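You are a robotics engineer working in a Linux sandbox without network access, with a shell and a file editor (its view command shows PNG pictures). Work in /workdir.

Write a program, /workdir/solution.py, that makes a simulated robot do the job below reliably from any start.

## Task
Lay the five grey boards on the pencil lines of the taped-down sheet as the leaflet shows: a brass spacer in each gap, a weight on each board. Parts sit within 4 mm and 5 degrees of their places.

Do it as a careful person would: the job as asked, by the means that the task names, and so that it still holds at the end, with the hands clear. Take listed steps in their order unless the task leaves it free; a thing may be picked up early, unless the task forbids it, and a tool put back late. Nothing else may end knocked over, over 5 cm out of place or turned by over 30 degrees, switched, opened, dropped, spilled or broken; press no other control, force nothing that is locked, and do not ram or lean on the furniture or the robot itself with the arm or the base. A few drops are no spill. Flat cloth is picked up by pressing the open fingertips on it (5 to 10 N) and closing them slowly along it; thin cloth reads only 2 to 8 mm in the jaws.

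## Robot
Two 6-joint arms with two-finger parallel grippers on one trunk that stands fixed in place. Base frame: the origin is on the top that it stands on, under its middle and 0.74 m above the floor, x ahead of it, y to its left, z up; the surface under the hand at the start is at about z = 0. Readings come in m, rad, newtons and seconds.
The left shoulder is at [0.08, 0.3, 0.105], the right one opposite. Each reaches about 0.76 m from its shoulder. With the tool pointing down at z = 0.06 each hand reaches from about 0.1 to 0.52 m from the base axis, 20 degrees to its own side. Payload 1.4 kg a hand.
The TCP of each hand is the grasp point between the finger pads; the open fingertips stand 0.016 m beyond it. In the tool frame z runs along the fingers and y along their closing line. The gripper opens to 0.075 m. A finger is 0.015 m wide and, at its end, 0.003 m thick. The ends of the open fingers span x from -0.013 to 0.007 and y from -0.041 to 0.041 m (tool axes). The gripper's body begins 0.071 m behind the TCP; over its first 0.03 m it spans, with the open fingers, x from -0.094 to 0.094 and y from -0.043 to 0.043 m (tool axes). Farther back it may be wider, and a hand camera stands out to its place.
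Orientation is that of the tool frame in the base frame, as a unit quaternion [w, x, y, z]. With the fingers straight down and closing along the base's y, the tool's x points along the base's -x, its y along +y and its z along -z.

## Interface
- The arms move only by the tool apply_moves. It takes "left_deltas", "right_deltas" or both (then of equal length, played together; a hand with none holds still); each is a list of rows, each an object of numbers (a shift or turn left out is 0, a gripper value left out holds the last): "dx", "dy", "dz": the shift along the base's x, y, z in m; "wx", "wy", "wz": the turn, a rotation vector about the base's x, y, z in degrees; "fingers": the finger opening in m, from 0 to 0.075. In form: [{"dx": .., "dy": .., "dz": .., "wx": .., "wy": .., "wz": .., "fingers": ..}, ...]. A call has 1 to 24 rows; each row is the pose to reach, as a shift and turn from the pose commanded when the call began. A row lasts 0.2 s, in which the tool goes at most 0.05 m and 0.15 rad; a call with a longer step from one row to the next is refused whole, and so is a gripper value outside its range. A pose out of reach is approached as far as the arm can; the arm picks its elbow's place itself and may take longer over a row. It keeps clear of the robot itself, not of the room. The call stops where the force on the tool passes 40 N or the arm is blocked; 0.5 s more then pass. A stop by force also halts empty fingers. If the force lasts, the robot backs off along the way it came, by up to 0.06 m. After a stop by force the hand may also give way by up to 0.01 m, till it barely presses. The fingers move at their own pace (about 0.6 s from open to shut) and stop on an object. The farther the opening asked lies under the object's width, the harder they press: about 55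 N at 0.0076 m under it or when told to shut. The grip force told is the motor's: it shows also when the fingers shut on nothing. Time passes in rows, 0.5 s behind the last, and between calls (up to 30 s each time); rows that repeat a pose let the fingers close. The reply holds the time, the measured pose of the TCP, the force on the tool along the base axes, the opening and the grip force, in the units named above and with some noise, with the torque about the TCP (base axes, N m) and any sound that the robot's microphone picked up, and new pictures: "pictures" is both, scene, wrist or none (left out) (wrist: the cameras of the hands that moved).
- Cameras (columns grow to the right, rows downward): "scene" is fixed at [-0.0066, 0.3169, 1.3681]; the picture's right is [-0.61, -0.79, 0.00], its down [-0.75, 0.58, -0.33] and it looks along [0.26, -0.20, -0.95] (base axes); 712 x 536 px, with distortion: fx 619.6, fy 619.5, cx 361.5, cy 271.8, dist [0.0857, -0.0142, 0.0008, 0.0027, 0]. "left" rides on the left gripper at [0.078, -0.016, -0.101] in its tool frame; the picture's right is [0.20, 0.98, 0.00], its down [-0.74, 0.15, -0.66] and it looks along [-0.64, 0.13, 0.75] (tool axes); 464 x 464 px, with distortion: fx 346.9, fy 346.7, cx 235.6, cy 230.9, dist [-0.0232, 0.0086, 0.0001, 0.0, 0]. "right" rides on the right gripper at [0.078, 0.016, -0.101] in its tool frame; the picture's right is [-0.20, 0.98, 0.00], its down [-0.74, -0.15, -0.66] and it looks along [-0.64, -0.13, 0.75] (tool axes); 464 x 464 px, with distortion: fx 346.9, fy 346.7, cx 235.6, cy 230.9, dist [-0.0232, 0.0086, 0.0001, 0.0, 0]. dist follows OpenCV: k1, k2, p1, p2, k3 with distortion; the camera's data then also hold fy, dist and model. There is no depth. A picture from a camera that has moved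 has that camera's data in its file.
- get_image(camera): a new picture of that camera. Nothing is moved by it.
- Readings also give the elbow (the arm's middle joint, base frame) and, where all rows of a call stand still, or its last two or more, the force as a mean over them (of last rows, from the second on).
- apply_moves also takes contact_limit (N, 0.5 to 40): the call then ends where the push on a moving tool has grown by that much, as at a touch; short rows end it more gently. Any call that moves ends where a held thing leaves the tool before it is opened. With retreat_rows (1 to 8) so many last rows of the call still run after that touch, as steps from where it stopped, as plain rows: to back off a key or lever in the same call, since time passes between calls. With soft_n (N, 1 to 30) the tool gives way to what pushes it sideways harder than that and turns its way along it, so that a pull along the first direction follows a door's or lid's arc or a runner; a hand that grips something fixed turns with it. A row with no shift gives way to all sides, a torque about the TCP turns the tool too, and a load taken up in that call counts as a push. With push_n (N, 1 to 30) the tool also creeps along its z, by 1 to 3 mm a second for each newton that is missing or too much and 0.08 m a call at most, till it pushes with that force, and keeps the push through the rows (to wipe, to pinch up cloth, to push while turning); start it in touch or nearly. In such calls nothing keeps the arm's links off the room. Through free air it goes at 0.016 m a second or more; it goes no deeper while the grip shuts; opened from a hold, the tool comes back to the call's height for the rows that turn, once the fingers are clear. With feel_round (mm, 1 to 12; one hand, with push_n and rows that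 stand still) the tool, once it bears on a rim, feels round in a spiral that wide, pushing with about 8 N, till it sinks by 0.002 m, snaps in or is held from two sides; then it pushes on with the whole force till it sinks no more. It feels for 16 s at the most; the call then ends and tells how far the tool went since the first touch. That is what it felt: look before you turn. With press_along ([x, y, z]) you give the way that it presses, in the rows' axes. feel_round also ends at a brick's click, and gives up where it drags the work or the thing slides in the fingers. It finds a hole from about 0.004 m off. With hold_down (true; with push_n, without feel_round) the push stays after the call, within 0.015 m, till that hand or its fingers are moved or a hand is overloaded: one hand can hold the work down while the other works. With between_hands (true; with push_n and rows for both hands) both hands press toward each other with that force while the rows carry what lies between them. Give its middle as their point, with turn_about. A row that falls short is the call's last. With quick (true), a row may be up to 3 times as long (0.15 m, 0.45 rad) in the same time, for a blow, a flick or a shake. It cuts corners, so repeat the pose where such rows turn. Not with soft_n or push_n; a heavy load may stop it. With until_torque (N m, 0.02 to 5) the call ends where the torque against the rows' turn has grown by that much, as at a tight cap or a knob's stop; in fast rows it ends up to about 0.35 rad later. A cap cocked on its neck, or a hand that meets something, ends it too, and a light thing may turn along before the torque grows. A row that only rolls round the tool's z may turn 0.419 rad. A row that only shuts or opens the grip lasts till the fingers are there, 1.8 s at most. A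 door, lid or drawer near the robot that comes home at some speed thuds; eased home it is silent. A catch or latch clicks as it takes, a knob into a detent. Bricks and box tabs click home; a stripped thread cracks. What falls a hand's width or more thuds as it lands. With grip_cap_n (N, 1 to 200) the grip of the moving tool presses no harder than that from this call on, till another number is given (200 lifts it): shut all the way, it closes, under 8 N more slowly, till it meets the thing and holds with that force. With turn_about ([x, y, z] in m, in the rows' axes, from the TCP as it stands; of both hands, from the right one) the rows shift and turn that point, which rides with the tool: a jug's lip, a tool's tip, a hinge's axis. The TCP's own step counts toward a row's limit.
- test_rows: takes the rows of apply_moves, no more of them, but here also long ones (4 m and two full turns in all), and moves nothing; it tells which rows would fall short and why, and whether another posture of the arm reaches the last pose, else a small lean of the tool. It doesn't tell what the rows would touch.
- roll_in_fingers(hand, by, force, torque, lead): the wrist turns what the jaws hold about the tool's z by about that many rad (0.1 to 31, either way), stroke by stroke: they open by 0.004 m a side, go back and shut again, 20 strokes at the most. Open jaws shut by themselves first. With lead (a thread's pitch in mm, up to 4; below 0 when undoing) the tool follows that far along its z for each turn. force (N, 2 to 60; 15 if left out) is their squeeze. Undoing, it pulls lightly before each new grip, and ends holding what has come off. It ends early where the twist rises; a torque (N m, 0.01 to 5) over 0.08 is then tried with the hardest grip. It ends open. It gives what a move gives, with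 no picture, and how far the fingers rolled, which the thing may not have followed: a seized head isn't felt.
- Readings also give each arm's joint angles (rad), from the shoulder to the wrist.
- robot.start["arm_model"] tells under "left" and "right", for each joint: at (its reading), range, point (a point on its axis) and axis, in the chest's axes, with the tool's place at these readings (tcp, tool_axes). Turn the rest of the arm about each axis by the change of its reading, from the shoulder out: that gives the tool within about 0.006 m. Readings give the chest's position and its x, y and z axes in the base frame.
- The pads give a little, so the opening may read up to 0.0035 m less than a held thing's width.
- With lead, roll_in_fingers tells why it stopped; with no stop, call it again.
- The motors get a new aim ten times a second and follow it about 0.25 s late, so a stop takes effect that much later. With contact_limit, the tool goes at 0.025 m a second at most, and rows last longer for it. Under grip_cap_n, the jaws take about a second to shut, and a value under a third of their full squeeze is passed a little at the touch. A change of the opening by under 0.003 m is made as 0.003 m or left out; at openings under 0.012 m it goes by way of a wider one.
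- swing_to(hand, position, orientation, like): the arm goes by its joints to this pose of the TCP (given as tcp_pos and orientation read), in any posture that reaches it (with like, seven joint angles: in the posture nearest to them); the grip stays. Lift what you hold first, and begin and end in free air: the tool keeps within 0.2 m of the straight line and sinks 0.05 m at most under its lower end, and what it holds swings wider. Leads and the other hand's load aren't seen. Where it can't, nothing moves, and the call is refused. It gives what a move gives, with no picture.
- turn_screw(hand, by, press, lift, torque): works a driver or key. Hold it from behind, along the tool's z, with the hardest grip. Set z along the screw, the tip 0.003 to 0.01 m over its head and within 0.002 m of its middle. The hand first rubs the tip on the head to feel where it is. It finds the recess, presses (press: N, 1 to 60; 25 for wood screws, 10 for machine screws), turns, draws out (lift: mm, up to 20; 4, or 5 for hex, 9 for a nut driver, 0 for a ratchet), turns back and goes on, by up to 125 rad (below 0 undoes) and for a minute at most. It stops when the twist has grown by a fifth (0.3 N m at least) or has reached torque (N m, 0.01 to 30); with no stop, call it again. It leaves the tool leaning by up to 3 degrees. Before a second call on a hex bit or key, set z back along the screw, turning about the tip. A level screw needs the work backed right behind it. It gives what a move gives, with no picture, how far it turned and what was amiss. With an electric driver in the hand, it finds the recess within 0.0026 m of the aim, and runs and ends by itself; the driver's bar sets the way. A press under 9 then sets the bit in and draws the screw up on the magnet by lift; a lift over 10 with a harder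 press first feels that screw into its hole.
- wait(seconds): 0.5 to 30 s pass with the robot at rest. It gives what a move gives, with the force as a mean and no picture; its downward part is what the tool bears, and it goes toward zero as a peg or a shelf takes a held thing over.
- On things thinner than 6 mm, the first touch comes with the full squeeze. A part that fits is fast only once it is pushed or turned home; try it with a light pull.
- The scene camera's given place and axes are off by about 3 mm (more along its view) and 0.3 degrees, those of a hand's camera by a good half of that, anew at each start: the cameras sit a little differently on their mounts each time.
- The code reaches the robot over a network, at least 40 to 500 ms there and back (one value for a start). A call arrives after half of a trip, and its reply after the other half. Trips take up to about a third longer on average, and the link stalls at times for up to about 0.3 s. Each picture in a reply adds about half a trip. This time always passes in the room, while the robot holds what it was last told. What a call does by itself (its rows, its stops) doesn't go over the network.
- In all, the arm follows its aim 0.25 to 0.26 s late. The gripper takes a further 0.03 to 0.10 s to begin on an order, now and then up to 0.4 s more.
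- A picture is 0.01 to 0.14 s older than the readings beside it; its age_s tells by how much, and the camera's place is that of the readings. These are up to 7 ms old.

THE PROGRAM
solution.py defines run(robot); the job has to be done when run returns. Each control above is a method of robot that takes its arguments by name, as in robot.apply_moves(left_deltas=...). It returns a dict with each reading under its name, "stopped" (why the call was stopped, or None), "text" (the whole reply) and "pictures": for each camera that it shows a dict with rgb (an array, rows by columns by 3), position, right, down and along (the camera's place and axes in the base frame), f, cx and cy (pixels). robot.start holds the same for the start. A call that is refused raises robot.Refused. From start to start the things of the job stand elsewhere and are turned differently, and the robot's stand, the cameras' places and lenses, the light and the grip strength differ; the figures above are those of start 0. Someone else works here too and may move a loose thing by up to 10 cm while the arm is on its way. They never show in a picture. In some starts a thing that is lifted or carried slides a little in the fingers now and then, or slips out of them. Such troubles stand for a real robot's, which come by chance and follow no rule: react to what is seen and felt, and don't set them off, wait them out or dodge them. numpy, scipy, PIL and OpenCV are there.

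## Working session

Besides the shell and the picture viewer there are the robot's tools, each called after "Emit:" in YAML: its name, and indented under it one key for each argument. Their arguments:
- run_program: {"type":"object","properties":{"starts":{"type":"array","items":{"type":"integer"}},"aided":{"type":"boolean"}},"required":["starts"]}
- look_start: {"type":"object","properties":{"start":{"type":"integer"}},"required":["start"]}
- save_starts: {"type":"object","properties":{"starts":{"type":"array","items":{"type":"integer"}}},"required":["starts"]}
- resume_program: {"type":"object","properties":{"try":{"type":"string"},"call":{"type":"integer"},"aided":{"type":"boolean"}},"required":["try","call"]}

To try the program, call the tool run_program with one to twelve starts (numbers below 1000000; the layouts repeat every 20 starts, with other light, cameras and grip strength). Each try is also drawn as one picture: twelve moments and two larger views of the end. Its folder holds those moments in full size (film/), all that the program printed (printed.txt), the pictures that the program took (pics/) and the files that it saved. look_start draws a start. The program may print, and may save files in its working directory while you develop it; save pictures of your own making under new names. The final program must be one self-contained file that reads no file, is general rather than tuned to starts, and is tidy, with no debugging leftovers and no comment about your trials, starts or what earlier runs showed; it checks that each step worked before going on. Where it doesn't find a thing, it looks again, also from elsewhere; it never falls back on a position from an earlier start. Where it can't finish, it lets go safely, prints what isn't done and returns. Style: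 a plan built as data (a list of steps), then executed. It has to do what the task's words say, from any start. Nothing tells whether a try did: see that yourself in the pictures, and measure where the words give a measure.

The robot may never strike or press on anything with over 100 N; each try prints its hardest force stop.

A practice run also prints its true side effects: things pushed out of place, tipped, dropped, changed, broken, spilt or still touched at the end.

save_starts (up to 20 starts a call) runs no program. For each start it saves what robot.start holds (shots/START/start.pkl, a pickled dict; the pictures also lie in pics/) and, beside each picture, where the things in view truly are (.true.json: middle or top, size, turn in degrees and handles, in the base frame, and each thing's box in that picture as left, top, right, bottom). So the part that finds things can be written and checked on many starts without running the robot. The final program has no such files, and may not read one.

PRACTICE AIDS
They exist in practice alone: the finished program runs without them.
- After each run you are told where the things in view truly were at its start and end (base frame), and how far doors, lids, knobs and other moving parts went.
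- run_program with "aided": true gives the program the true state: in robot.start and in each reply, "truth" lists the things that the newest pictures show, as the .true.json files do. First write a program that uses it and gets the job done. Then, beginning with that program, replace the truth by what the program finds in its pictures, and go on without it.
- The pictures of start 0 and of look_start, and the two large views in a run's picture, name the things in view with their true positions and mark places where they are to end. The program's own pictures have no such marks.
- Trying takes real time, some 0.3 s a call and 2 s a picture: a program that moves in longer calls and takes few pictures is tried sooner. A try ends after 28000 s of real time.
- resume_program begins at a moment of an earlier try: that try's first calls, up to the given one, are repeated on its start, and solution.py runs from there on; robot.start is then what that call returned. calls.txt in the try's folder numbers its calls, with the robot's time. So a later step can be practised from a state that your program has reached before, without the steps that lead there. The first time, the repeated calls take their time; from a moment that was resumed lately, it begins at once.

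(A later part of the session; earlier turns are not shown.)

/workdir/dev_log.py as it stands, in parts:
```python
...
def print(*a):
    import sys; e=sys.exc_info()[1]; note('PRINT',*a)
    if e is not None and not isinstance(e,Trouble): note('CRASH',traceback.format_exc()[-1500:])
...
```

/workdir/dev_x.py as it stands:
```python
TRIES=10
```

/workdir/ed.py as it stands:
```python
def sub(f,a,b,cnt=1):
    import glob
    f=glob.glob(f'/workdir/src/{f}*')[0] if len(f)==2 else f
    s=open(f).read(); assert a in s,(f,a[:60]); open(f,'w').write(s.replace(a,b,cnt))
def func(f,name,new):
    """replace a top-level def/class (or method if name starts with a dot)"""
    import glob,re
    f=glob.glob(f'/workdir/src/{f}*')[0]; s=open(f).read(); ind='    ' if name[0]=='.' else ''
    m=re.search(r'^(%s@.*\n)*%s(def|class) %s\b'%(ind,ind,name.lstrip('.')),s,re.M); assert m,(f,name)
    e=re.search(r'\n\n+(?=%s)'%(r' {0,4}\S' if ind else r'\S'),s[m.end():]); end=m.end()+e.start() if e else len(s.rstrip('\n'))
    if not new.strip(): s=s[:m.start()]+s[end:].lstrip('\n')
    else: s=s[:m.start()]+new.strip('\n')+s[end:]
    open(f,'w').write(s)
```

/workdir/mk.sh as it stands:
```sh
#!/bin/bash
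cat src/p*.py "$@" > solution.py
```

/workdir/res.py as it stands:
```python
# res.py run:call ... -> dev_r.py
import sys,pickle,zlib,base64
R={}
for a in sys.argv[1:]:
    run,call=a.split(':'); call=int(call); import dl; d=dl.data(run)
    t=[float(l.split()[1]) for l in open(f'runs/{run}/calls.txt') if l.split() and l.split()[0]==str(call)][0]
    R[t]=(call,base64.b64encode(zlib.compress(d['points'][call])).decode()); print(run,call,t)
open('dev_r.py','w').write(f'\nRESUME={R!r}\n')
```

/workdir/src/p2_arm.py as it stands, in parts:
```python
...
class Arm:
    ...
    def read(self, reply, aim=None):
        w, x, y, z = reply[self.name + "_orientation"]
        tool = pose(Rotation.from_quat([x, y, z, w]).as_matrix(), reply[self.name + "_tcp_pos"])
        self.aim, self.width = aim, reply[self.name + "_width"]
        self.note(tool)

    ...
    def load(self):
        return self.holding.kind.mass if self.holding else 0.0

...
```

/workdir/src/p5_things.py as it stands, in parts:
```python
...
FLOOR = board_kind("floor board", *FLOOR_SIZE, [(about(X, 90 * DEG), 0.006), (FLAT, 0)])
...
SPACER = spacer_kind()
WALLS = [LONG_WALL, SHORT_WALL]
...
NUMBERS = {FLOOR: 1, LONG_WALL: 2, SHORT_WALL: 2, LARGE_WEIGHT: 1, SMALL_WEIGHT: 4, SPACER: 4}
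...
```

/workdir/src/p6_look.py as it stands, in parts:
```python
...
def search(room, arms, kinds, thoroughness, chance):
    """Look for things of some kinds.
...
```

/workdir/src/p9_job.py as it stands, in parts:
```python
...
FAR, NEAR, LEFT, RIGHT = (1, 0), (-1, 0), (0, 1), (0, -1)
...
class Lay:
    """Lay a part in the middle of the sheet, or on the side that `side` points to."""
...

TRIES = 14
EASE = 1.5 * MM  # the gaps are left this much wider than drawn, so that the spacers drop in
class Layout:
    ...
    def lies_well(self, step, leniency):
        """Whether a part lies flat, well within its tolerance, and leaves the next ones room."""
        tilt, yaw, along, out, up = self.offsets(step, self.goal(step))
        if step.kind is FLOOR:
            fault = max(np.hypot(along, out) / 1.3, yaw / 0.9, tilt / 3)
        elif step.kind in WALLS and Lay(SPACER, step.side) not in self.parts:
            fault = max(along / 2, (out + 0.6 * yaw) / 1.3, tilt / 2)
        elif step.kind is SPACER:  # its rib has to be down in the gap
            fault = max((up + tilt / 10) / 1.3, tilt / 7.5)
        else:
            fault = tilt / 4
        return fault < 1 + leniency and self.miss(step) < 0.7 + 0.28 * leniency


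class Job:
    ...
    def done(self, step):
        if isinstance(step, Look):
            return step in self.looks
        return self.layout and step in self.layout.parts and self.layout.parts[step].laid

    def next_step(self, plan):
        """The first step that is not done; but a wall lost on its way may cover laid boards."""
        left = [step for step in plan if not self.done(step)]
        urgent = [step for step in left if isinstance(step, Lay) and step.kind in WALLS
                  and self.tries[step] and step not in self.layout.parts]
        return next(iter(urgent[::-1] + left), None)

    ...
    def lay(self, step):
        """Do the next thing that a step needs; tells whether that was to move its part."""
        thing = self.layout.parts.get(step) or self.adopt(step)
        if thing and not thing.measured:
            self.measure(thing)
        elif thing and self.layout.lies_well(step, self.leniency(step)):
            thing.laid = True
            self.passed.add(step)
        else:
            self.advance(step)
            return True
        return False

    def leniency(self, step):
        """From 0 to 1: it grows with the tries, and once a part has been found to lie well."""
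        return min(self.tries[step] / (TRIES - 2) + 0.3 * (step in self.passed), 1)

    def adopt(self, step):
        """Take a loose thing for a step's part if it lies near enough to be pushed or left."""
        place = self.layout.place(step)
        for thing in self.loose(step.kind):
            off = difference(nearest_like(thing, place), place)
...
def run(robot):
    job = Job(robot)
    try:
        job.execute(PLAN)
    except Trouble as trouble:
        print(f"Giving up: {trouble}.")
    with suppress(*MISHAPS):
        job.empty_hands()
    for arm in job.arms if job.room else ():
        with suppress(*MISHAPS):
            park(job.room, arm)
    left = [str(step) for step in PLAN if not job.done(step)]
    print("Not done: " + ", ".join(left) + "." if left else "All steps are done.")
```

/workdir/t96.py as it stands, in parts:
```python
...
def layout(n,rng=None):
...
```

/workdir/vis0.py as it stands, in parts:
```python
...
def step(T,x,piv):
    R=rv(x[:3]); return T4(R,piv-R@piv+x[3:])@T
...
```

View /workdir/v/a.png

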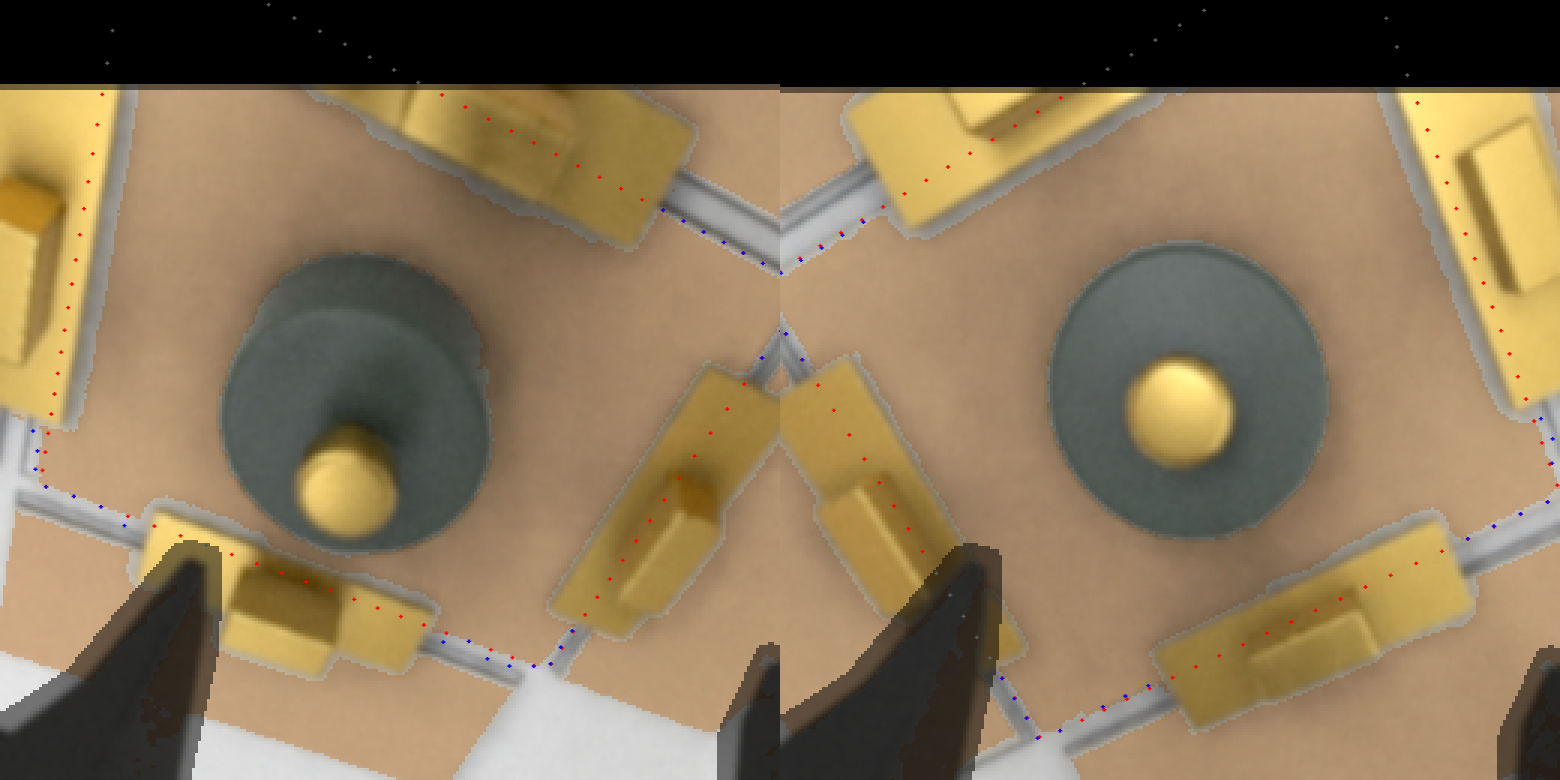

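```bash
cd /workdir && export OMP_NUM_THREADS=1 && cat > t153.py <<'E'
# re-picks of spacers/weights on the sheet, and board shifts during spacer/weight handling
import gzip,pickle,glob,re,numpy as np,sys
from collections import Counter
C=Counter()
for f in sorted(glob.glob('runs/03[2-9]_*/small.gz')+glob.glob('runs/0[4-9]*/small.gz')):
    d=pickle.load(gzip.open(f)); L=open(f[:-8]+'events.txt').read().split('\n')
    if d['sheet'] is None: continue
    A=[(int(l.split()[0]),i) for i,l in enumerate(L) if ' ADVANCE ' in l or ' REVIEW' in l or ' END ' in l]
    def boards(lo,hi,first):
        o={}
        for e in d['views']:
            if lo<e['call']<=hi:
                for t in e['truth'] or []:
                    r=np.array(t['centre'])-d['sheet'][:3,3]
                    if t['name'][:4] in('grey','long','shor') and abs(r[:2]).max()<.12: o[tuple(np.rint(r[:2]/.09).astype(int).tolist())]=np.array(t['centre'])
        return o
    for (c0,i0),(c1,i1) in zip(A,A[1:]):
        m=re.search(r'MOVE (spacer|small weight) \[(.*?)\] (\w+) cost (\d+) tilt (\d+) w ([\d.]+) (\w+)',L[i0+1])
        if not m: continue
        p=np.array(m[2].split(),float)/1e3-d['sheet'][:3,3]; re_=abs(p[:2]).min()<.02 and abs(p[:2]).max()<.12
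        a,b=boards(0,c0,0),boards(c0,c1,0); mv={k:((b[k]-a[k])[:2]*1e3).round().tolist() for k in b if k in a and abs(b[k]-a[k]).max()>.0015}
        C[m[1],bool(re_),m[6],bool(mv)]+=1
        if re_ or mv: print(f[5:17],c0,m[1][:3],'RE' if re_ else '  ',m[3][0],m[5],m[6],L[i0-1][16:70] if re_ else '',mv,'DROP'*any('STOP' in l for l in L[i0:i1]))
print(sorted(C.items()))
E
python t153.py | cut -c1-400
```

```text
036_start204 396 spa RE r 43 0.012 > fault 0.81 [0.5 1.6 0.8] [-1.2 0.1 0.8] {} 
036_start204 525 sma RE l 20 0.018 > fault 1.87 [-2.5 7.1 -0.1] [-0.1 -0.0 -3.3] {} 
036_start207 294 spa RE r 44 0.012 > fault 1.31 [0.2 1.8 2.0] [10.5 0.3 -0.4] {} 
036_start219 358 spa RE l 45 0.026 > fault 0.84 [1.2 2.0 -0.1] [1.8 -1.3 -0.4] {} 
036_start219 384 spa RE l 30 0.026 > fault 0.86 [0.3 2.3 -0.1] [1.6 -1.9 -0.4] {} 
036_start219 407 spa RE l 44 0.026 > fault 1.14 [-0.5 3.4 0.1] [1.4 -1.0 -0.6] {} 
036_start219 477 spa RE l 9 0.012 > fault 0.90 [-2.3 0.8 -0.0] [2.8 0.1 0.2] {(0, -1): [0.0, -3.0]} 
036_start233 374 spa RE l 19 0.012 > fault 1.25 [-0.0 -6.5 1.4] [1.1 0.9 0.6] {} 
036_start233 423 spa RE l 12 0.026 > fault 1.89 [7.6 -0.6 0.1] [6.0 -1.0 0.1] {} 
037_start200 411 spa RE l 43 0.026 > fault 0.83 [0.3 1.2 0.2] [6.7 -0.2 0.1] {} 
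037_start200 433 spa RE l 24 0.026 > fault 0.80 [-0.9 0.8 0.1] [6.4 -0.3 -0.3] {} 
037_start200 456 spa RE l 42 0.026 > fault 1.11 [-1.4 2.2 -0.0] [5.6 -0.3 0.1] {} 
037_start200 480 spa RE l 23 0.026 > fault 1.02 [1.3 1.8 0.3] [5.4 0.2 -0.2] {} 
037_start200 502 spa RE l 42 0.026 > fault 1.03 [1.0 1.9 0.1] [6.1 -0.3 -0.1] {} 
037_start200 525 spa RE r 33 0.026 > fault 1.12 [1.1 2.3 0.3] [5.4 0.1 0.2] {} 
037_start202 322 spa RE l 8 0.012 > fault 1.24 [3.9 1.8 0.2] [0.6 0.7 0.2] {} 
037_start229 354 spa RE r 43 0.012 > fault 0.86 [-3.4 -0.5 -0.1] [2.7 -0.3 0.9] {} 
037_start229 442 spa RE l 7 0.026 > fault 0.81 [3.1 1.4 0.1] [2.4 0.0 0.1] {} 
037_start229 521 spa RE r 18 0.012 > fault 2.61 [1.5 4.9 2.0] [-0.4 0.5 -12.9] {} 
037_start235 289 spa    l 36 0.026  {(1, 0): [2.0, 0.0]} 
037_start235 312 spa RE r 43 0.026 > fault 0.92 [-0.3 3.3 0.0] [7.3 -0.4 -0.2] {} 
037_start235 360 spa RE l 42 0.012 > fault 0.78 [1.5 1.6 -0.2] [3.2 0.7 0.1] {} 
037_start235 383 spa RE r 42 0.012 > fault 0.81 [3.2 -0.4 0.0] [-0.2 0.6 -0.4] {} 
037_start235 407 spa RE l 42 0.012 > fault 1.36 [3.5 3.0 0.2] [2.2 0.7 0.8] {} 
037_start241 325 spa    r 43 0.012  {(1, 0): [2.0, 0.0]} 
037_start241 348 spa RE r 43 0.012 > fault 0.84 [-2.8 -0.1 -0.1] [6.7 -0.4 -0.6] {} 
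037_start241 376 spa RE l 34 0.026 > fault 1.18 [-2.3 -3.0 2.4] [-9.4 0.1 0.7] {} 
037_start241 466 spa RE r 44 0.012 > fault 1.78 [-7.0 1.3 0.3] [1.5 -0.5 0.0] {} 
037_start241 490 spa RE l 27 0.012 > fault 1.41 [5.6 -0.0 0.3] [1.8 -1.5 -0.2] {} DROP
037_start241 534 spa RE r 28 0.012 > fault 1.81 [4.7 -5.7 2.6] [-0.3 -0.1 1.1] {} 
037_start258 634 sma RE r 0 0.018 > fault 1.95 [-5.3 5.7 -0.0] [-0.1 -0.1 4.7] {} 
038_start223 364 spa RE l 43 0.012 > fault 0.92 [-3.7 -0.6 0.1] [-0.1 0.2 -0.3] {(0, 0): [0.0, -2.0]} DROP
038_start223 435 spa    r 17 0.012  {(0, -1): [1.0, -2.0]} 
038_start234 354 spa    r 43 0.026  {(-1, 0): [-2.0, 0.0]} 
038_start251 519 sma RE l 10 0.018 > fault 0.76 [0.2 3.2 0.0] [0.6 0.2 -2.6] {} 
040_start203 388 spa RE r 44 0.012 > fault 0.47 [0.7 2.6 2.3] [10.6 0.4 -0.5] {} 
040_start206 406 spa    r 36 0.012  {(-1, 0): [-2.0, -1.0]} 
040_start209 593 sma RE r 38 0.018 > fault 0.82 [-3.3 0.1 -0.1] [0.6 0.0 -3.0] {} 
040_start211 328 spa RE l 27 0.026 > fault 0.27 [0.3 -2.1 2.2] [-9.3 -0.5 -0.5] {} 
040_start211 395 spa RE l 9 0.012 > fault 0.83 [-1.2 1.1 -0.3] [0.4 0.2 0.3] {} 
040_start216 516 sma RE l 20 0.018 > fault 0.80 [-2.0 2.3 -0.1] [-0.3 -0.6 0.2] {} 
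043_start214 361 spa    r 11 0.026  {(0, 1): [1.0, 2.0]} 
043_start214 385 spa RE l 8 0.012 > fault 0.95 [0.4 3.1 -0.0] [0.2 1.2 0.5] {} 
043_start218 389 spa RE r 43 0.012 > fault 0.25 [-0.7 -1.2 2.3] [-5.9 -0.8 0.0] {(0, 0): [0.0, 2.0]} 
043_start224 477 sma RE r 19 0.018 > fault 1.08 [-3.6 2.6 -0.0] [-0.2 0.8 1.4] {} 
043_start240 396 spa RE r 43 0.012 > fault 0.92 [3.5 -0.6 0.3] [-4.7 0.2 -0.3] {(0, 0): [3.0, 0.0], (1, 0): [3.0, -1.0]} 
043_start247 279 spa    l 28 0.026  {(0, -1): [1.0, 3.0]} 
[(('small weight', False, '0.018', False), 150), (('small weight', False, '0.0294', False), 1), (('small weight', True, '0.018', False), 6), (('spacer', False, '0.004', False), 4), (('spacer', False, '0.012', False), 119), (('spacer', False, '0.012', True), 3), (('spacer', False, '0.02', False), 1), (('spacer', False, '0.026', False), 55), (('spacer', False, '0.026', True), 4), (('spacer', True, '
```

```bash
cd /workdir && export OMP_NUM_THREADS=1 && python - <<'E'
from ed import *
sub('p9','TRIES = 14','TRIES = 17')
func('p9','.leniency','''    def leniency(self, step):
        """It grows with the tries, and once a part has been found to lie well.

        At 1 it allows the whole tolerance. More is granted only at last, to get on with the rest.
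        """
        spent = self.tries[step] / TRIES + 0.2 * (step in self.passed)
        return np.interp(spent, [0, 0.7, 0.8, 1], [0, 1, 1, 3])
''')
sub('p9','''        if step.kind is FLOOR:
            fault = max(np.hypot''','''        open_gaps = {FAR, NEAR, LEFT, RIGHT} - {lay.side for lay in self.parts if lay.kind is SPACER}
        if step.kind is FLOOR and open_gaps:
            fault = max(np.hypot''')
sub('p9','''        elif step.kind in WALLS and Lay(SPACER, step.side) not in self.parts:''','''        elif step.kind in WALLS and step.side in open_gaps:''')
sub('p9','''    def next_step(self, plan):''','''    def in_doubt(self, step):
        return isinstance(step, Lay) and not self.layout.lies_well(step, 1.05)

    def next_step(self, plan):''')
sub('p9','''if not job.done(step)]
    print("Not done: "''','''if not job.done(step) or job.in_doubt(step)]
    print("Not done: "''')
E
awk 'length>100' src/*.py
```

```text
        open_gaps = {FAR, NEAR, LEFT, RIGHT} - {lay.side for lay in self.parts if lay.kind is SPACER}
```

```bash
cd /workdir && export OMP_NUM_THREADS=1 && python - <<'E'
from ed import *
sub('p9','''        open_gaps = {FAR, NEAR, LEFT, RIGHT} - {lay.side for lay in self.parts if lay.kind is SPACER}
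        if step.kind is FLOOR and open_gaps:''','''        spaced = [other.side for other in self.parts if other.kind is SPACER]
        if step.kind is FLOOR and len(spaced) < NUMBERS[SPACER]:''')
sub('p9','step.side in open_gaps:','step.side not in spaced:')
sub('p9','lies_well(step, 1.05)','lies_well(step, 1)')
E
awk 'length>100' src/*.py; echo "TRIES=13" > dev_x.py; python res.py 043_start240:420; ./mk.sh dev_log.py dev_r.py dev_x.py; python -c "import solution"
```

```text
043_start240 420 1062.6
```

Emit:
resume_program:
  try: "043_start240"
  call: 420
  aided: true

```text
start 240: the program ran to its end; ended at 2873 s after 723 calls; force stops 0; side effects: none; picture: runs/044_start240/film.png
truly, at the start (base frame, m): grey floor board middle [0.515, -0.3, 0.061], turned 0.0 degrees; long wall board middle [0.47, 0.391, 0.021], turned -90.0 degrees; long wall board middle [0.472, 0.3, 0.021], turned -92.0 degrees; short wall board middle [0.316, 0.389, 0.021], turned -95.0 degrees; short wall board middle [0.315, 0.306, 0.021], turned -92.0 degrees; brass spacer middle [0.366, -0.197, 0.019], turned 102.0 degrees; brass spacer middle [0.35, -0.116, 0.012], turned -90.0 degrees; brass spacer middle [0.25, -0.217, 0.016], turned -139.0 degrees; brass spacer middle [0.158, -0.242, 0.012], turned 124.0 degrees; large iron weight middle [0.442, -0.179, 0.022], turned 1.0 degrees; small iron weight middle [0.383, -0.362, 0.022], turned 47.0 degrees; small iron weight middle [0.58, -0.19, 0.022], turned -31.0 degrees; small iron weight middle [0.441, -0.283, 0.022], turned -69.0 degrees; small iron weight middle [0.589, -0.29, 0.022], turned -124.0 degrees; six-sided bottom board middle [0.33, -0.475, 0.059], turned -180.0 degrees; pressing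 pad middle [0.465, -0.475, 0.015], turned -90.0 degrees
truly, at the end (base frame, m): grey floor board middle [0.378, 0.06, 0.013], turned -90.0 degrees; long wall board middle [0.375, 0.147, 0.013], turned -90.0 degrees; long wall board middle [0.375, -0.028, 0.013], turned -90.0 degrees; short wall board middle [0.277, 0.059, 0.013], turned -180.0 degrees; short wall board middle [0.474, 0.059, 0.013], turned -180.0 degrees; brass spacer middle [0.446, 0.059, 0.024], turned 180.0 degrees; brass spacer middle [0.375, 0.0, 0.024], turned -90.0 degrees; brass spacer middle [0.374, 0.118, 0.024], turned 90.0 degrees; brass spacer middle [0.306, 0.058, 0.024], turned -180.0 degrees; large iron weight middle [0.374, 0.061, 0.036], turned 15.0 degrees; small iron weight middle [0.375, 0.15, 0.036], turned 87.0 degrees; small iron weight middle [0.374, -0.03, 0.036], turned -28.0 degrees; small iron weight middle [0.472, 0.059, 0.036], turned -71.0 degrees; small iron weight middle [0.276, 0.059, 0.036], turned -96.0 degrees; six-sided bottom board middle [0.33, -0.475, 0.059], turned -180.0 degrees; small wall board middle [0.31, -0.615, 0.029], turned -90.0 degrees
```

```bash
cd /workdir && export OMP_NUM_THREADS=1 && python ev.py 044_start240 0 2000 150 | cut -c1-420; cat runs/044_start240/printed.txt | tail -2
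```

```text
420 REVIEW stock13 flagged 3 7 8 10 l5(.71,2mm,2°) => 0.89 [3.6 -0.2 0.0] [-1.4 -0.7 -0.8]
438 flboM: !no way was found to move a floor board stock13 l12(.69,1mm,1°) => 0.93 [3.7 -0.4 -0.3] [-1.1 -0.7 -0.5]
457 flboM: l14(.40,2mm,1°) !the floor board is not where it was thought to be stock13 l21(.66,1mm,0°) => 0.93 [3.7 -0.3 -0.3] [0.0 0.0 -0.4]
482 flboM: l23(.26,5mm,1°) !the floor board is not where it was thought to be stock13 l30(.62,1mm,2°) => 1.03 [4.1 -0.4 -0.0] [-1.2 0.2 -0.6]
507 flboM: l32(.41,1mm,1°) !the floor board is not where it was thought to be stock13 l39(.72,1mm,1°) => 0.92 [3.7 -0.3 -0.2] [-0.9 -0.6 -0.6]
532 flboM: l41(.30,2mm,1°) !the floor board is not where it was thought to be stock13 l48(.71,1mm,1°) => 0.92 [3.7 -0.4 -0.2] [-1.0 -0.8 -0.5]
558 flboM: l50(.31,1mm,1°) !the floor board is not where it was thought to be stock13 l57(.69,1mm,1°) => 0.91 [3.6 -0.3 -0.1] [-1.2 -0.9 -0.6]
583 flboM: l59(.37,2mm,2°) !the floor board is not where it was thought to be stock13 l67(.70,1mm,1°) => 0.94 [3.7 -0.2 -0.3] [-1.0 -0.5 -0.7]
611 flboM: !no way was found to move a floor board stock13 l75(.62,0mm,1°) => 0.98 [3.9 -0.3 -0.5] [-1.4 -0.8 -0.8]
631 flboM: !no way was found to move a floor board stock13 l83(.64,1mm,1°) => 0.95 [3.8 -0.4 -0.3] [-0.4 -0.1 -0.5] l85(.76,1mm,0°) => 1.34 [1.6 3.1 -0.3] [0.3 -0.2 -0.5]
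655 shwaF: l87(.88,1mm,0°) pushL[010]t20 l89(.81,1mm,1°) => 0.96 [2.1 1.2 0.0] [0.5 0.0 0.1]
674 shwaF: l91(.74,1mm,0°) pushL[100]t20 l93(.90,1mm,0°) => 0.80 [0.8 1.1 0.2] [0.0 0.1 -0.1]
690 shwaF: l95(.85,0mm,0°) pushL[010]t20 l97(.74,2mm,0°) => 0.95 [1.0 1.7 -0.0] [0.3 -0.0 -0.0]
709 shwaF: l99(.89,1mm,0°) pushL[010]t20 l101(.73,2mm,0°) => 0.97 [1.0 1.8 -0.0] [0.3 0.1 0.2]
730 shwaF: l103(.90,1mm,0°) pushL[010]t20 l105(.75,2mm,0°) => 0.97 [1.1 1.7 -0.1] [0.3 -0.1 0.2]
749 shwaF: l107(.90,0mm,0°) pushL[010]t20 l109(.75,2mm,0°) => 0.99 [1.4 1.7 -0.2] [-0.0 -0.1 0.1]
769 shwaF: l111(.69,0mm,0°) pushL[100]t20 l113(.86,1mm,0°) => 0.73 [0.6 0.9 0.1] [-0.1 0.1 -0.1] l115(.73,1mm,1°) => 0.41 [-1.0 1.3 -0.0] [0.8 0.1 -0.1]
793 REVIEW stock13 flagged 10 11 12 13 l122(.90,2mm,1°) => 0.91 [1.7 0.2 -0.5] [2.7 -0.3 -0.3]
810 spF: Rc8t43w12 l124(.88,2mm,2°) w11.4 p126(.73,1mm,1°) p127(.74,0mm,0°) put l128(.87,3mm,1°) => 1.27 [2.7 1.2 0.3] [1.4 -0.1 -0.2]
834 spF: Rc9t48w12 l130(.88,1mm,1°) w11.1 p132(.64,1mm,0°) p133(.69,1mm,2°) put l134(.89,0mm,1°) => 0.84 [-0.1 0.1 -0.0] [1.1 -0.2 0.2]
857 spF: Rc9t48w12 l136(.89,1mm,0°) w11.4 p138(.65,1mm,4°) p139(.79,0mm,1°) put l140(.88,1mm,1°) => 0.94 [0.5 0.5 0.1] [1.3 -0.1 0.4]
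879 spF: Rc9t43w12 l142(.88,3mm,1°) w11.4 p144(.73,1mm,1°) p145(.73,1mm,1°) put l146(.90,3mm,2°) => 1.31 [2.9 1.2 0.3] [1.5 0.0 -0.5]
901 spF: Lc10t48w12 l148(.75,3mm,3°) w11.4 p150(.66,1mm,3°) p151(.68,0mm,1°) put l152(.90,0mm,5°) => 0.86 [-0.1 0.0 0.3] [-0.5 -4.3 -1.8]
927 spF: Rc16t39w12 l154(.89,1mm,3°) w11.4 p156(.75,1mm,1°) p157(.73,0mm,0°) put l158(.88,0mm,1°) => 0.82 [0.4 0.1 0.1] [1.3 0.1 0.4] l160(.90,0mm,1°) => 0.18 [-0.7 -0.2 0.4] [1.0 0.1 0.3] l162(.92,2mm,2°) => 0.49 [0.1 0.9 -0.1] [0.7 0.9 0.2] l164(.90,0mm,2°) => 0.52 [-1.7 2.3 0.8] [-0.0 -0.4 1.0]
966 REVIEW stock13 flagged 7 l171(.76,6mm,1°) => 2.31 [1.1 7.2 0.1] [0.2 -0.3 -0.7]
983 shwaF: l173(.87,0mm,0°) pushL[010]t20 l175(.80,1mm,0°) => 0.81 [0.7 1.1 0.1] [-0.1 0.1 0.2]
1001 REVIEW stock13 flagged
1012 REVIEW stock13 flagged
1025 smweF: Rc3t38w18 l187(.91,1mm,2°) w16.8 p189(.80,2mm,1°) p190(.71,1mm,1°) put l191(.87,2mm,1°) => 0.51 [0.6 -1.9 0.0] [0.3 0.4 -1.4]
1047 smweL: Rc3t30w18 l193(.93,0mm,9°) w16.8 p195(.83,0mm,0°) p196(.83,0mm,0°) put l197(.86,1mm,2°) => 0.24 [0.5 0.9 -0.3] [-0.0 -0.1 1.5]
1071 smweR: Rc3t39w18 l199(.93,1mm,3°) w16.8 p201(.76,2mm,2°) p202(.77,1mm,0°) put l203(.83,1mm,3°) => 0.27 [0.4 1.1 -0.0] [0.3 -0.2 3.1] stock14
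1108 smweN: Rc2t30w18 l210(.83,1mm,0°) w16.8 p212(.63,1mm,0°) p213(.77,0mm,0°) put l214(.79,1mm,1°) => 0.29 [-1.0 -0.6 -0.1] [0.2 0.2 -1.2]
1129 REVIEW stock14 flagged !PRINT All steps are done. END 221 views
```

```bash
cd /workdir && ls src && wc -l src/*.py && cat mk.sh && ls | head -50 && ls -d tries/* 2>/dev/null | tail -5; df -h /workdir | tail -1; free -m
```

```text
p1_geometry.py
p2_arm.py
p3_room.py
p4_view.py
p5_things.py
p6_look.py
p7_plan.py
p8_handle.py
p9_job.py
   117 src/p1_geometry.py
   281 src/p2_arm.py
   245 src/p3_room.py
   310 src/p4_view.py
   417 src/p5_things.py
   212 src/p6_look.py
   248 src/p7_plan.py
   226 src/p8_handle.py
   342 src/p9_job.py
  2398 total
#!/bin/bash
cat src/p*.py "$@" > solution.py
base.py
cal0.py
dev_d.py
dev_e10.py
dev_e5.py
dev_e6.py
dev_e7.py
dev_e8.py
dev_e9.py
dev_log.py
dev_r.py
dev_x.py
dl.py
e1.py
e2.py
e3.py
e4.py
e5.py
e6.py
e7.py
e8.py
e9.py
ed.py
ev.py
evs.sh
lib0.py
mk.sh
o1.txt
o2.txt
old
p.out
pics
plot.py
res.py
runs
self.pkl
sh.py
shots
solution.py
src
start0
sweep.pkl
t1.py
t10.py
t100.py
t101.py
t102.py
t103.py
t104.py
t105.py
/dev/vda        252G   11G   71G  14% /
               total        used        free      shared  buff/cache   available
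Mem:            3984         369        3486          13         388        3615
Swap:              0           0           0
```

```bash
cd /workdir && cat src/p9_job.py
```

```text
# ---------------------------------------------------------------- the job

FAR, NEAR, LEFT, RIGHT = (1, 0), (-1, 0), (0, 1), (0, -1)
SIDES = {(0, 0): "middle", FAR: "far", NEAR: "near", LEFT: "left", RIGHT: "right"}


@dataclass(frozen=True)
class Lay:
    """Lay a part in the middle of the sheet, or on the side that `side` points to."""
    kind: Kind
    side: tuple = (0, 0)

    def __str__(self):
        return f"lay {self.kind.name} ({SIDES[self.side]})"


@dataclass(frozen=True)
class Look:
    """A step that moves no part; `way` names the method of Job that does it."""
    way: str
    what: str

    def __str__(self):
        return f"{self.way} {self.what}"


PLAN = [
    Look("find", "the sheet"),
    Look("calibrate", "the arms"),
    Look("survey", "the table"),
    Lay(FLOOR),
    Lay(LARGE_WEIGHT),
    Lay(LONG_WALL, RIGHT), Lay(LONG_WALL, LEFT),
    Lay(SHORT_WALL, FAR), Lay(SHORT_WALL, NEAR),
    Look("review", "the boards"),
    Lay(SPACER, FAR), Lay(SPACER, LEFT), Lay(SPACER, RIGHT), Lay(SPACER, NEAR),
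    Look("review", "the spacers"),
    Lay(SMALL_WEIGHT, FAR), Lay(SMALL_WEIGHT, LEFT),
    Lay(SMALL_WEIGHT, RIGHT), Lay(SMALL_WEIGHT, NEAR),
    Look("review", "the whole layout"),
]

TRIES = 17
EASE = 1.5 * MM  # the gaps are left this much wider than drawn, so that the spacers drop in


class Layout:
    """Where the parts belong on the sheet, and how well those that are there lie."""

    def __init__(self, sheet):
        self.sheet, self.parts = sheet, {}

    def keep_only(self, things):
        self.parts = {step: thing for step, thing in self.parts.items() if thing in things}

    def place(self, step):
        """A step's place as drawn; its y axis points away from the middle."""
        edge = np.abs(step.side) @ FLOOR_SIZE / 2
        wall = (edge + GAP + WALL_HEIGHT / 2, BOARD / 2)
        out, height = {FLOOR: (0, BOARD / 2), LARGE_WEIGHT: (0, BOARD), LONG_WALL: wall,
                       SHORT_WALL: wall, SPACER: (edge + GAP / 2, BOARD - 0.002),
                       SMALL_WEIGHT: (edge + GAP + 0.028, BOARD)}[step.kind]
        facing = about(Z, np.arctan2(-step.side[0], step.side[1]))
        return self.sheet @ pose(facing) @ shift(0, out, height)

    def gap(self, side):
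        """Where the floor's edge and the wall's edge pass the two ends of a spacer's place."""
        place, edges = self.place(Lay(SPACER, side)), []
        for step, sign in ((Lay(FLOOR), -1), (Lay(LONG_WALL if side[1] else SHORT_WALL, side), 1)):
            drawn = self.place(step)
            lies = nearest_like(self.parts[step], drawn) if step in self.parts else drawn
            ends = grid([-0.035, 0.035], [sign * GAP / 2], [0])
            edges.append(carried(inverse(place) @ lies @ inverse(drawn) @ place, ends)[:, 1])
        return np.array(edges)

    def goal(self, step):
        """A step's place, suited to where the boards before it have come to lie."""
        place = self.place(step)
        if step.kind in WALLS:
            ease = 0 if Lay(SPACER, step.side) in self.parts else EASE
            out = self.gap(step.side)[0].mean() + GAP / 2 + ease
            return place @ shift(0, np.clip(out, 0, 2 * MM), 0)
        if step.kind is SPACER:
            left, right = self.gap(step.side).mean(0)
            return place @ pose(about(Z, (right - left) / 0.07), [0, (left + right) / 2, 0])
        return place

    def offsets(self, step, frame):
        """A part's tilt and turn (degrees) and its shift along, out and up (mm) from a pose."""
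        thing = self.parts[step]
        off = difference(inverse(frame) @ nearest_like(thing, frame), np.eye(4))
        yaw = 0 if step.kind.stuff == "iron" else abs(off[2])
        along, out, up = (thing.middle - Thing(step.kind, frame).middle) @ frame[:3, :3] / MM
        return length(off[:2]) / DEG, yaw / DEG, abs(along), abs(out), up

    def miss(self, step):
        """The share of the allowed 4 mm and 5 degrees that a part uses up."""
        _, yaw, along, out, _ = self.offsets(step, self.place(step))
        return max(np.hypot(along, out) / 4, yaw / 5)

    def lies_well(self, step, leniency):
        """Whether a part lies flat, well within its tolerance, and leaves the next ones room."""
        tilt, yaw, along, out, up = self.offsets(step, self.goal(step))
        spaced = [other.side for other in self.parts if other.kind is SPACER]
        if step.kind is FLOOR and len(spaced) < NUMBERS[SPACER]:
            fault = max(np.hypot(along, out) / 1.3, yaw / 0.9, tilt / 3)
        elif step.kind in WALLS and step.side not in spaced:
            fault = max(along / 2, (out + 0.6 * yaw) / 1.3, tilt / 2)
        elif step.kind is SPACER:  # its rib has to be down in the gap
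            fault = max((up + tilt / 10) / 1.3, tilt / 7.5)
        else:
            fault = tilt / 4
        return fault < 1 + leniency and self.miss(step) < 0.7 + 0.28 * leniency


class Job:
    def __init__(self, robot):
        self.robot, self.chance = robot, np.random.default_rng(0)
        self.arms = [Arm(robot, name) for name in ("left", "right")]
        self.room = self.layout = None
        self.arm = self.move = self.focus = None  # the arm, move and thing last worked with
        self.looks, self.passed = set(), set()
        self.tries, self.failures = Counter(), Counter()

    def done(self, step):
        if isinstance(step, Look):
            return step in self.looks
        return self.layout and step in self.layout.parts and self.layout.parts[step].laid

    def in_doubt(self, step):
        return isinstance(step, Lay) and not self.layout.lies_well(step, 1)

    def next_step(self, plan):
        """The first step that is not done; but a wall lost on its way may cover laid boards."""
        left = [step for step in plan if not self.done(step)]
        urgent = [step for step in left if isinstance(step, Lay) and step.kind in WALLS
                  and self.tries[step] and step not in self.layout.parts]
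        return next(iter(urgent[::-1] + left), None)

    def execute(self, plan):
        """Work at the next step, again and again, until none is left."""
        upset = False
        while step := self.next_step(plan):
            if self.tries[step] > TRIES:
                raise Trouble(f"too many tries to {step}")
            try:
                if upset:
                    self.recover()
                    upset = False
                elif isinstance(step, Look):
                    getattr(self, step.way)()
                    self.looks.add(step)
                elif self.lay(step):
                    self.looks -= set(plan[plan.index(step):])
                    self.tries[step] += 1
            except MISHAPS as trouble:
                print(f"{step}: {trouble}")
                upset = True
                self.tries[step] += 5 if isinstance(trouble, Missing) else 1
            if self.layout:
                self.layout.keep_only(self.room.things)

    # Getting ready.

    def find(self):
        """Draw both arms in, and find the sheet."""
        for arm in self.arms:
            rises = [raised(arm, arm.joints, rise) for rise in (0.03, 0.11) if arm.tool[2, 3] < 0.2]
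            arm.follow([*rises, rest_posture(arm)])
        for scene, view in self.overviews():
            if (sheet := find_sheet(view)) is not None:
                self.room = Room(sheet, self.arms, paper_white([scene], sheet))
                self.layout = Layout(sheet)
                self.room.places = [Thing(step.kind, self.layout.place(step))
                                    for step in PLAN if isinstance(step, Lay)]
                return
        raise Trouble("the sheet was not found")

    def calibrate(self):
        for arm in self.arms:
            if not arm.sight:
                calibrate(self.room, self.take(arm))

    def survey(self):
        search(self.room, self.arms, GRIPS, 1, self.chance)

    def overviews(self):
        """Scene views with the arms here and there, each with a view to seek the sheet in."""
        yield (scene_view(self.arms),) * 2
        for by_hand, arm, bearing in itertools.product((False, True), self.arms, (-40, -65)):
            arm.follow([rest_posture(arm, bearing * DEG)])
            scene = scene_view(self.arms)
            view = hand_view(arm) if by_hand else scene
            arm.follow([rest_posture(arm)])
            yield scene, view

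    def take(self, arm):
        """Make this the working arm; the other one gets out of its way."""
        for other in self.arms:
            if other is not arm:
                park(self.room, other)
        self.arm = arm
        return arm

    # Doing a step.

    def lay(self, step):
        """Do the next thing that a step needs; tells whether that was to move its part."""
        thing = self.layout.parts.get(step) or self.adopt(step)
        if thing and not thing.measured:
            self.measure(thing)
        elif thing and self.layout.lies_well(step, self.leniency(step)):
            thing.laid = True
            self.passed.add(step)
        else:
            self.advance(step)
            return True
        return False

    def leniency(self, step):
        """It grows with the tries, and once a part has been found to lie well.

        At 1 it allows the whole tolerance. More is granted only at last, to get on with the rest.
        """
        spent = self.tries[step] / TRIES + 0.2 * (step in self.passed)
        return np.interp(spent, [0, 0.7, 0.8, 1], [0, 1, 1, 3])

    def adopt(self, step):
        """Take a loose thing for a step's part if it lies near enough to be pushed or left."""
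        place = self.layout.place(step)
        for thing in self.loose(step.kind):
            off = difference(nearest_like(thing, place), place)
            near = length(off[3:]) < 0.012 and length(off[:3]) < 12 * DEG
            if near or thing.kind is FLOOR and thing.flat and self.room.ground(thing.middle):
                self.layout.parts[step] = thing
                return thing
        return None

    def advance(self, step):
        """Bring a part to its place or nearer to it."""
        def whim(arm, grips):
            return (self.chance.uniform(0, 3 * self.tries[step], len(grips))
                    + [10 * self.failures[step, arm, grip] for grip in grips])

        room, goal, parts = self.room, self.layout.goal(step), self.layout.parts
        self.focus = thing = parts.get(step)
        if thing and thing.flat and (how := best_push(room, self.arms, thing, goal, whim)):
            push(room, self.take(how[0]), thing, *how[1:])
            return
        things = [thing] if thing else self.loose(step.kind)
        self.focus = self.chance.choice(things)
        self.move = move = best_move(room, self.arms, things, goal, whim)
        self.focus = move.thing
        self.take(move.arm)
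        parts.pop(step, None)
        try:
            if pick(room, move):
                put(room, move.arm, move.goal, move.final, self.chance)
                if move.final:
                    parts[step] = move.thing
        except Trouble:
            self.failures[step, move.arm, move.grip] += 1
            raise

    def measure(self, thing):
        """Measure a part on the sheet closely, with the arm that has the better view."""
        self.focus = thing
        lean = self.chance.normal(0, 0.3 * min(self.failures[thing.kind], 2), 3) * [1, 1, 0]
        options = {arm: overlooks(self.room, arm, thing, lean) for arm in self.arms}
        arm = min(self.arms, key=lambda arm: options[arm][0] + 3 * (arm is not self.arm))
        reach = 0.008 if len(self.layout.parts) > 1 else 0.03
        self.failures[thing.kind] += 1
        locate(self.room, self.take(arm), thing, options[arm][1], reach,
               0.002 if thing.kind is SPACER else 0.3 * MM)
        self.failures[thing.kind] = 0

    def loose(self, kind):
        """The unused things of a kind that are next in turn; if none is known it is sought.

        What has fallen comes first, for it may lie on the others, and then what is on the sheet.
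        """
        for thoroughness in range(4):
            ranks = {thing: (thing.fallen, self.room.ground(thing.middle))
                     for thing in self.room.things
                     if thing.kind is kind and thing not in self.layout.parts.values()}
            if ranks:
                return [thing for thing in ranks if ranks[thing] == max(ranks.values())]
            if thoroughness < 3:
                search(self.room, self.arms, [kind], thoroughness, self.chance)
        raise Missing(f"no {kind.name} was found")

    def look_about(self, middle, radius):
        spots = grid(*[np.arange(-4, 5) * radius / 4] * 2, [0])
        spots = middle * [1, 1, 0] + spots[length(spots) < 1.05 * radius]
        look_round(self.room, self.arms, spots, np.full(len(spots), 1.8), (0.22, 0.28), self.chance)

    def review(self):
        """Look over all that is laid; what seems to have moved is no longer done."""
        self.look_about(self.room.sheet[:3, 3], 0.11)

    # When something goes wrong.

    def empty_hands(self):
        """Set down what a hand still holds, open the fingers and get them clear."""
        for arm in self.arms:
            if arm.holding and not still_held(arm):
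                self.room.things.remove(arm.holding)
                arm.holding = None
            if arm.holding:
                with suppress(*MISHAPS):
                    put(self.room, arm, self.move.goal, False, self.chance)
            if arm.holding:
                put_down_anywhere(self.room, arm)
            if arm.tool[2, 3] < 0.1:
                arm.relax()
                arm.grip(min(arm.width + 0.008, WIDEST))
                with suppress(Trouble):
                    arm.follow([raised(arm, arm.joints, 0.04)])

    def recover(self):
        """Empty the hands, and look what has become of the thing last worked with."""
        self.empty_hands()
        for arm in self.arms:
            with suppress(Trouble):
                arm.find_aim()
        if self.focus:
            self.look_about(self.focus.middle, 0.12)


def run(robot):
    job = Job(robot)
    try:
        job.execute(PLAN)
    except Trouble as trouble:
        print(f"Giving up: {trouble}.")
    with suppress(*MISHAPS):
        job.empty_hands()
    for arm in job.arms if job.room else ():
        with suppress(*MISHAPS):
            park(job.room, arm)
    left = [str(step) for step in PLAN if not job.done(step) or job.in_doubt(step)]
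    print("Not done: " + ", ".join(left) + "." if left else "All steps are done.")
```

```bash
cd /workdir && cp -r src old/src_0104g && ./mk.sh && OMP_NUM_THREADS=1 python -c "import solution" && awk 'length>100' src/*.py | head; wc -l solution.py; grep -n -i -E "truth|open\(|pickle|imwrite|np\.save" solution.py | head; (python -m pyflakes solution.py 2>&1 || true) | head
```

```text
2398 solution.py
python3.13: No module named pyflakes
```

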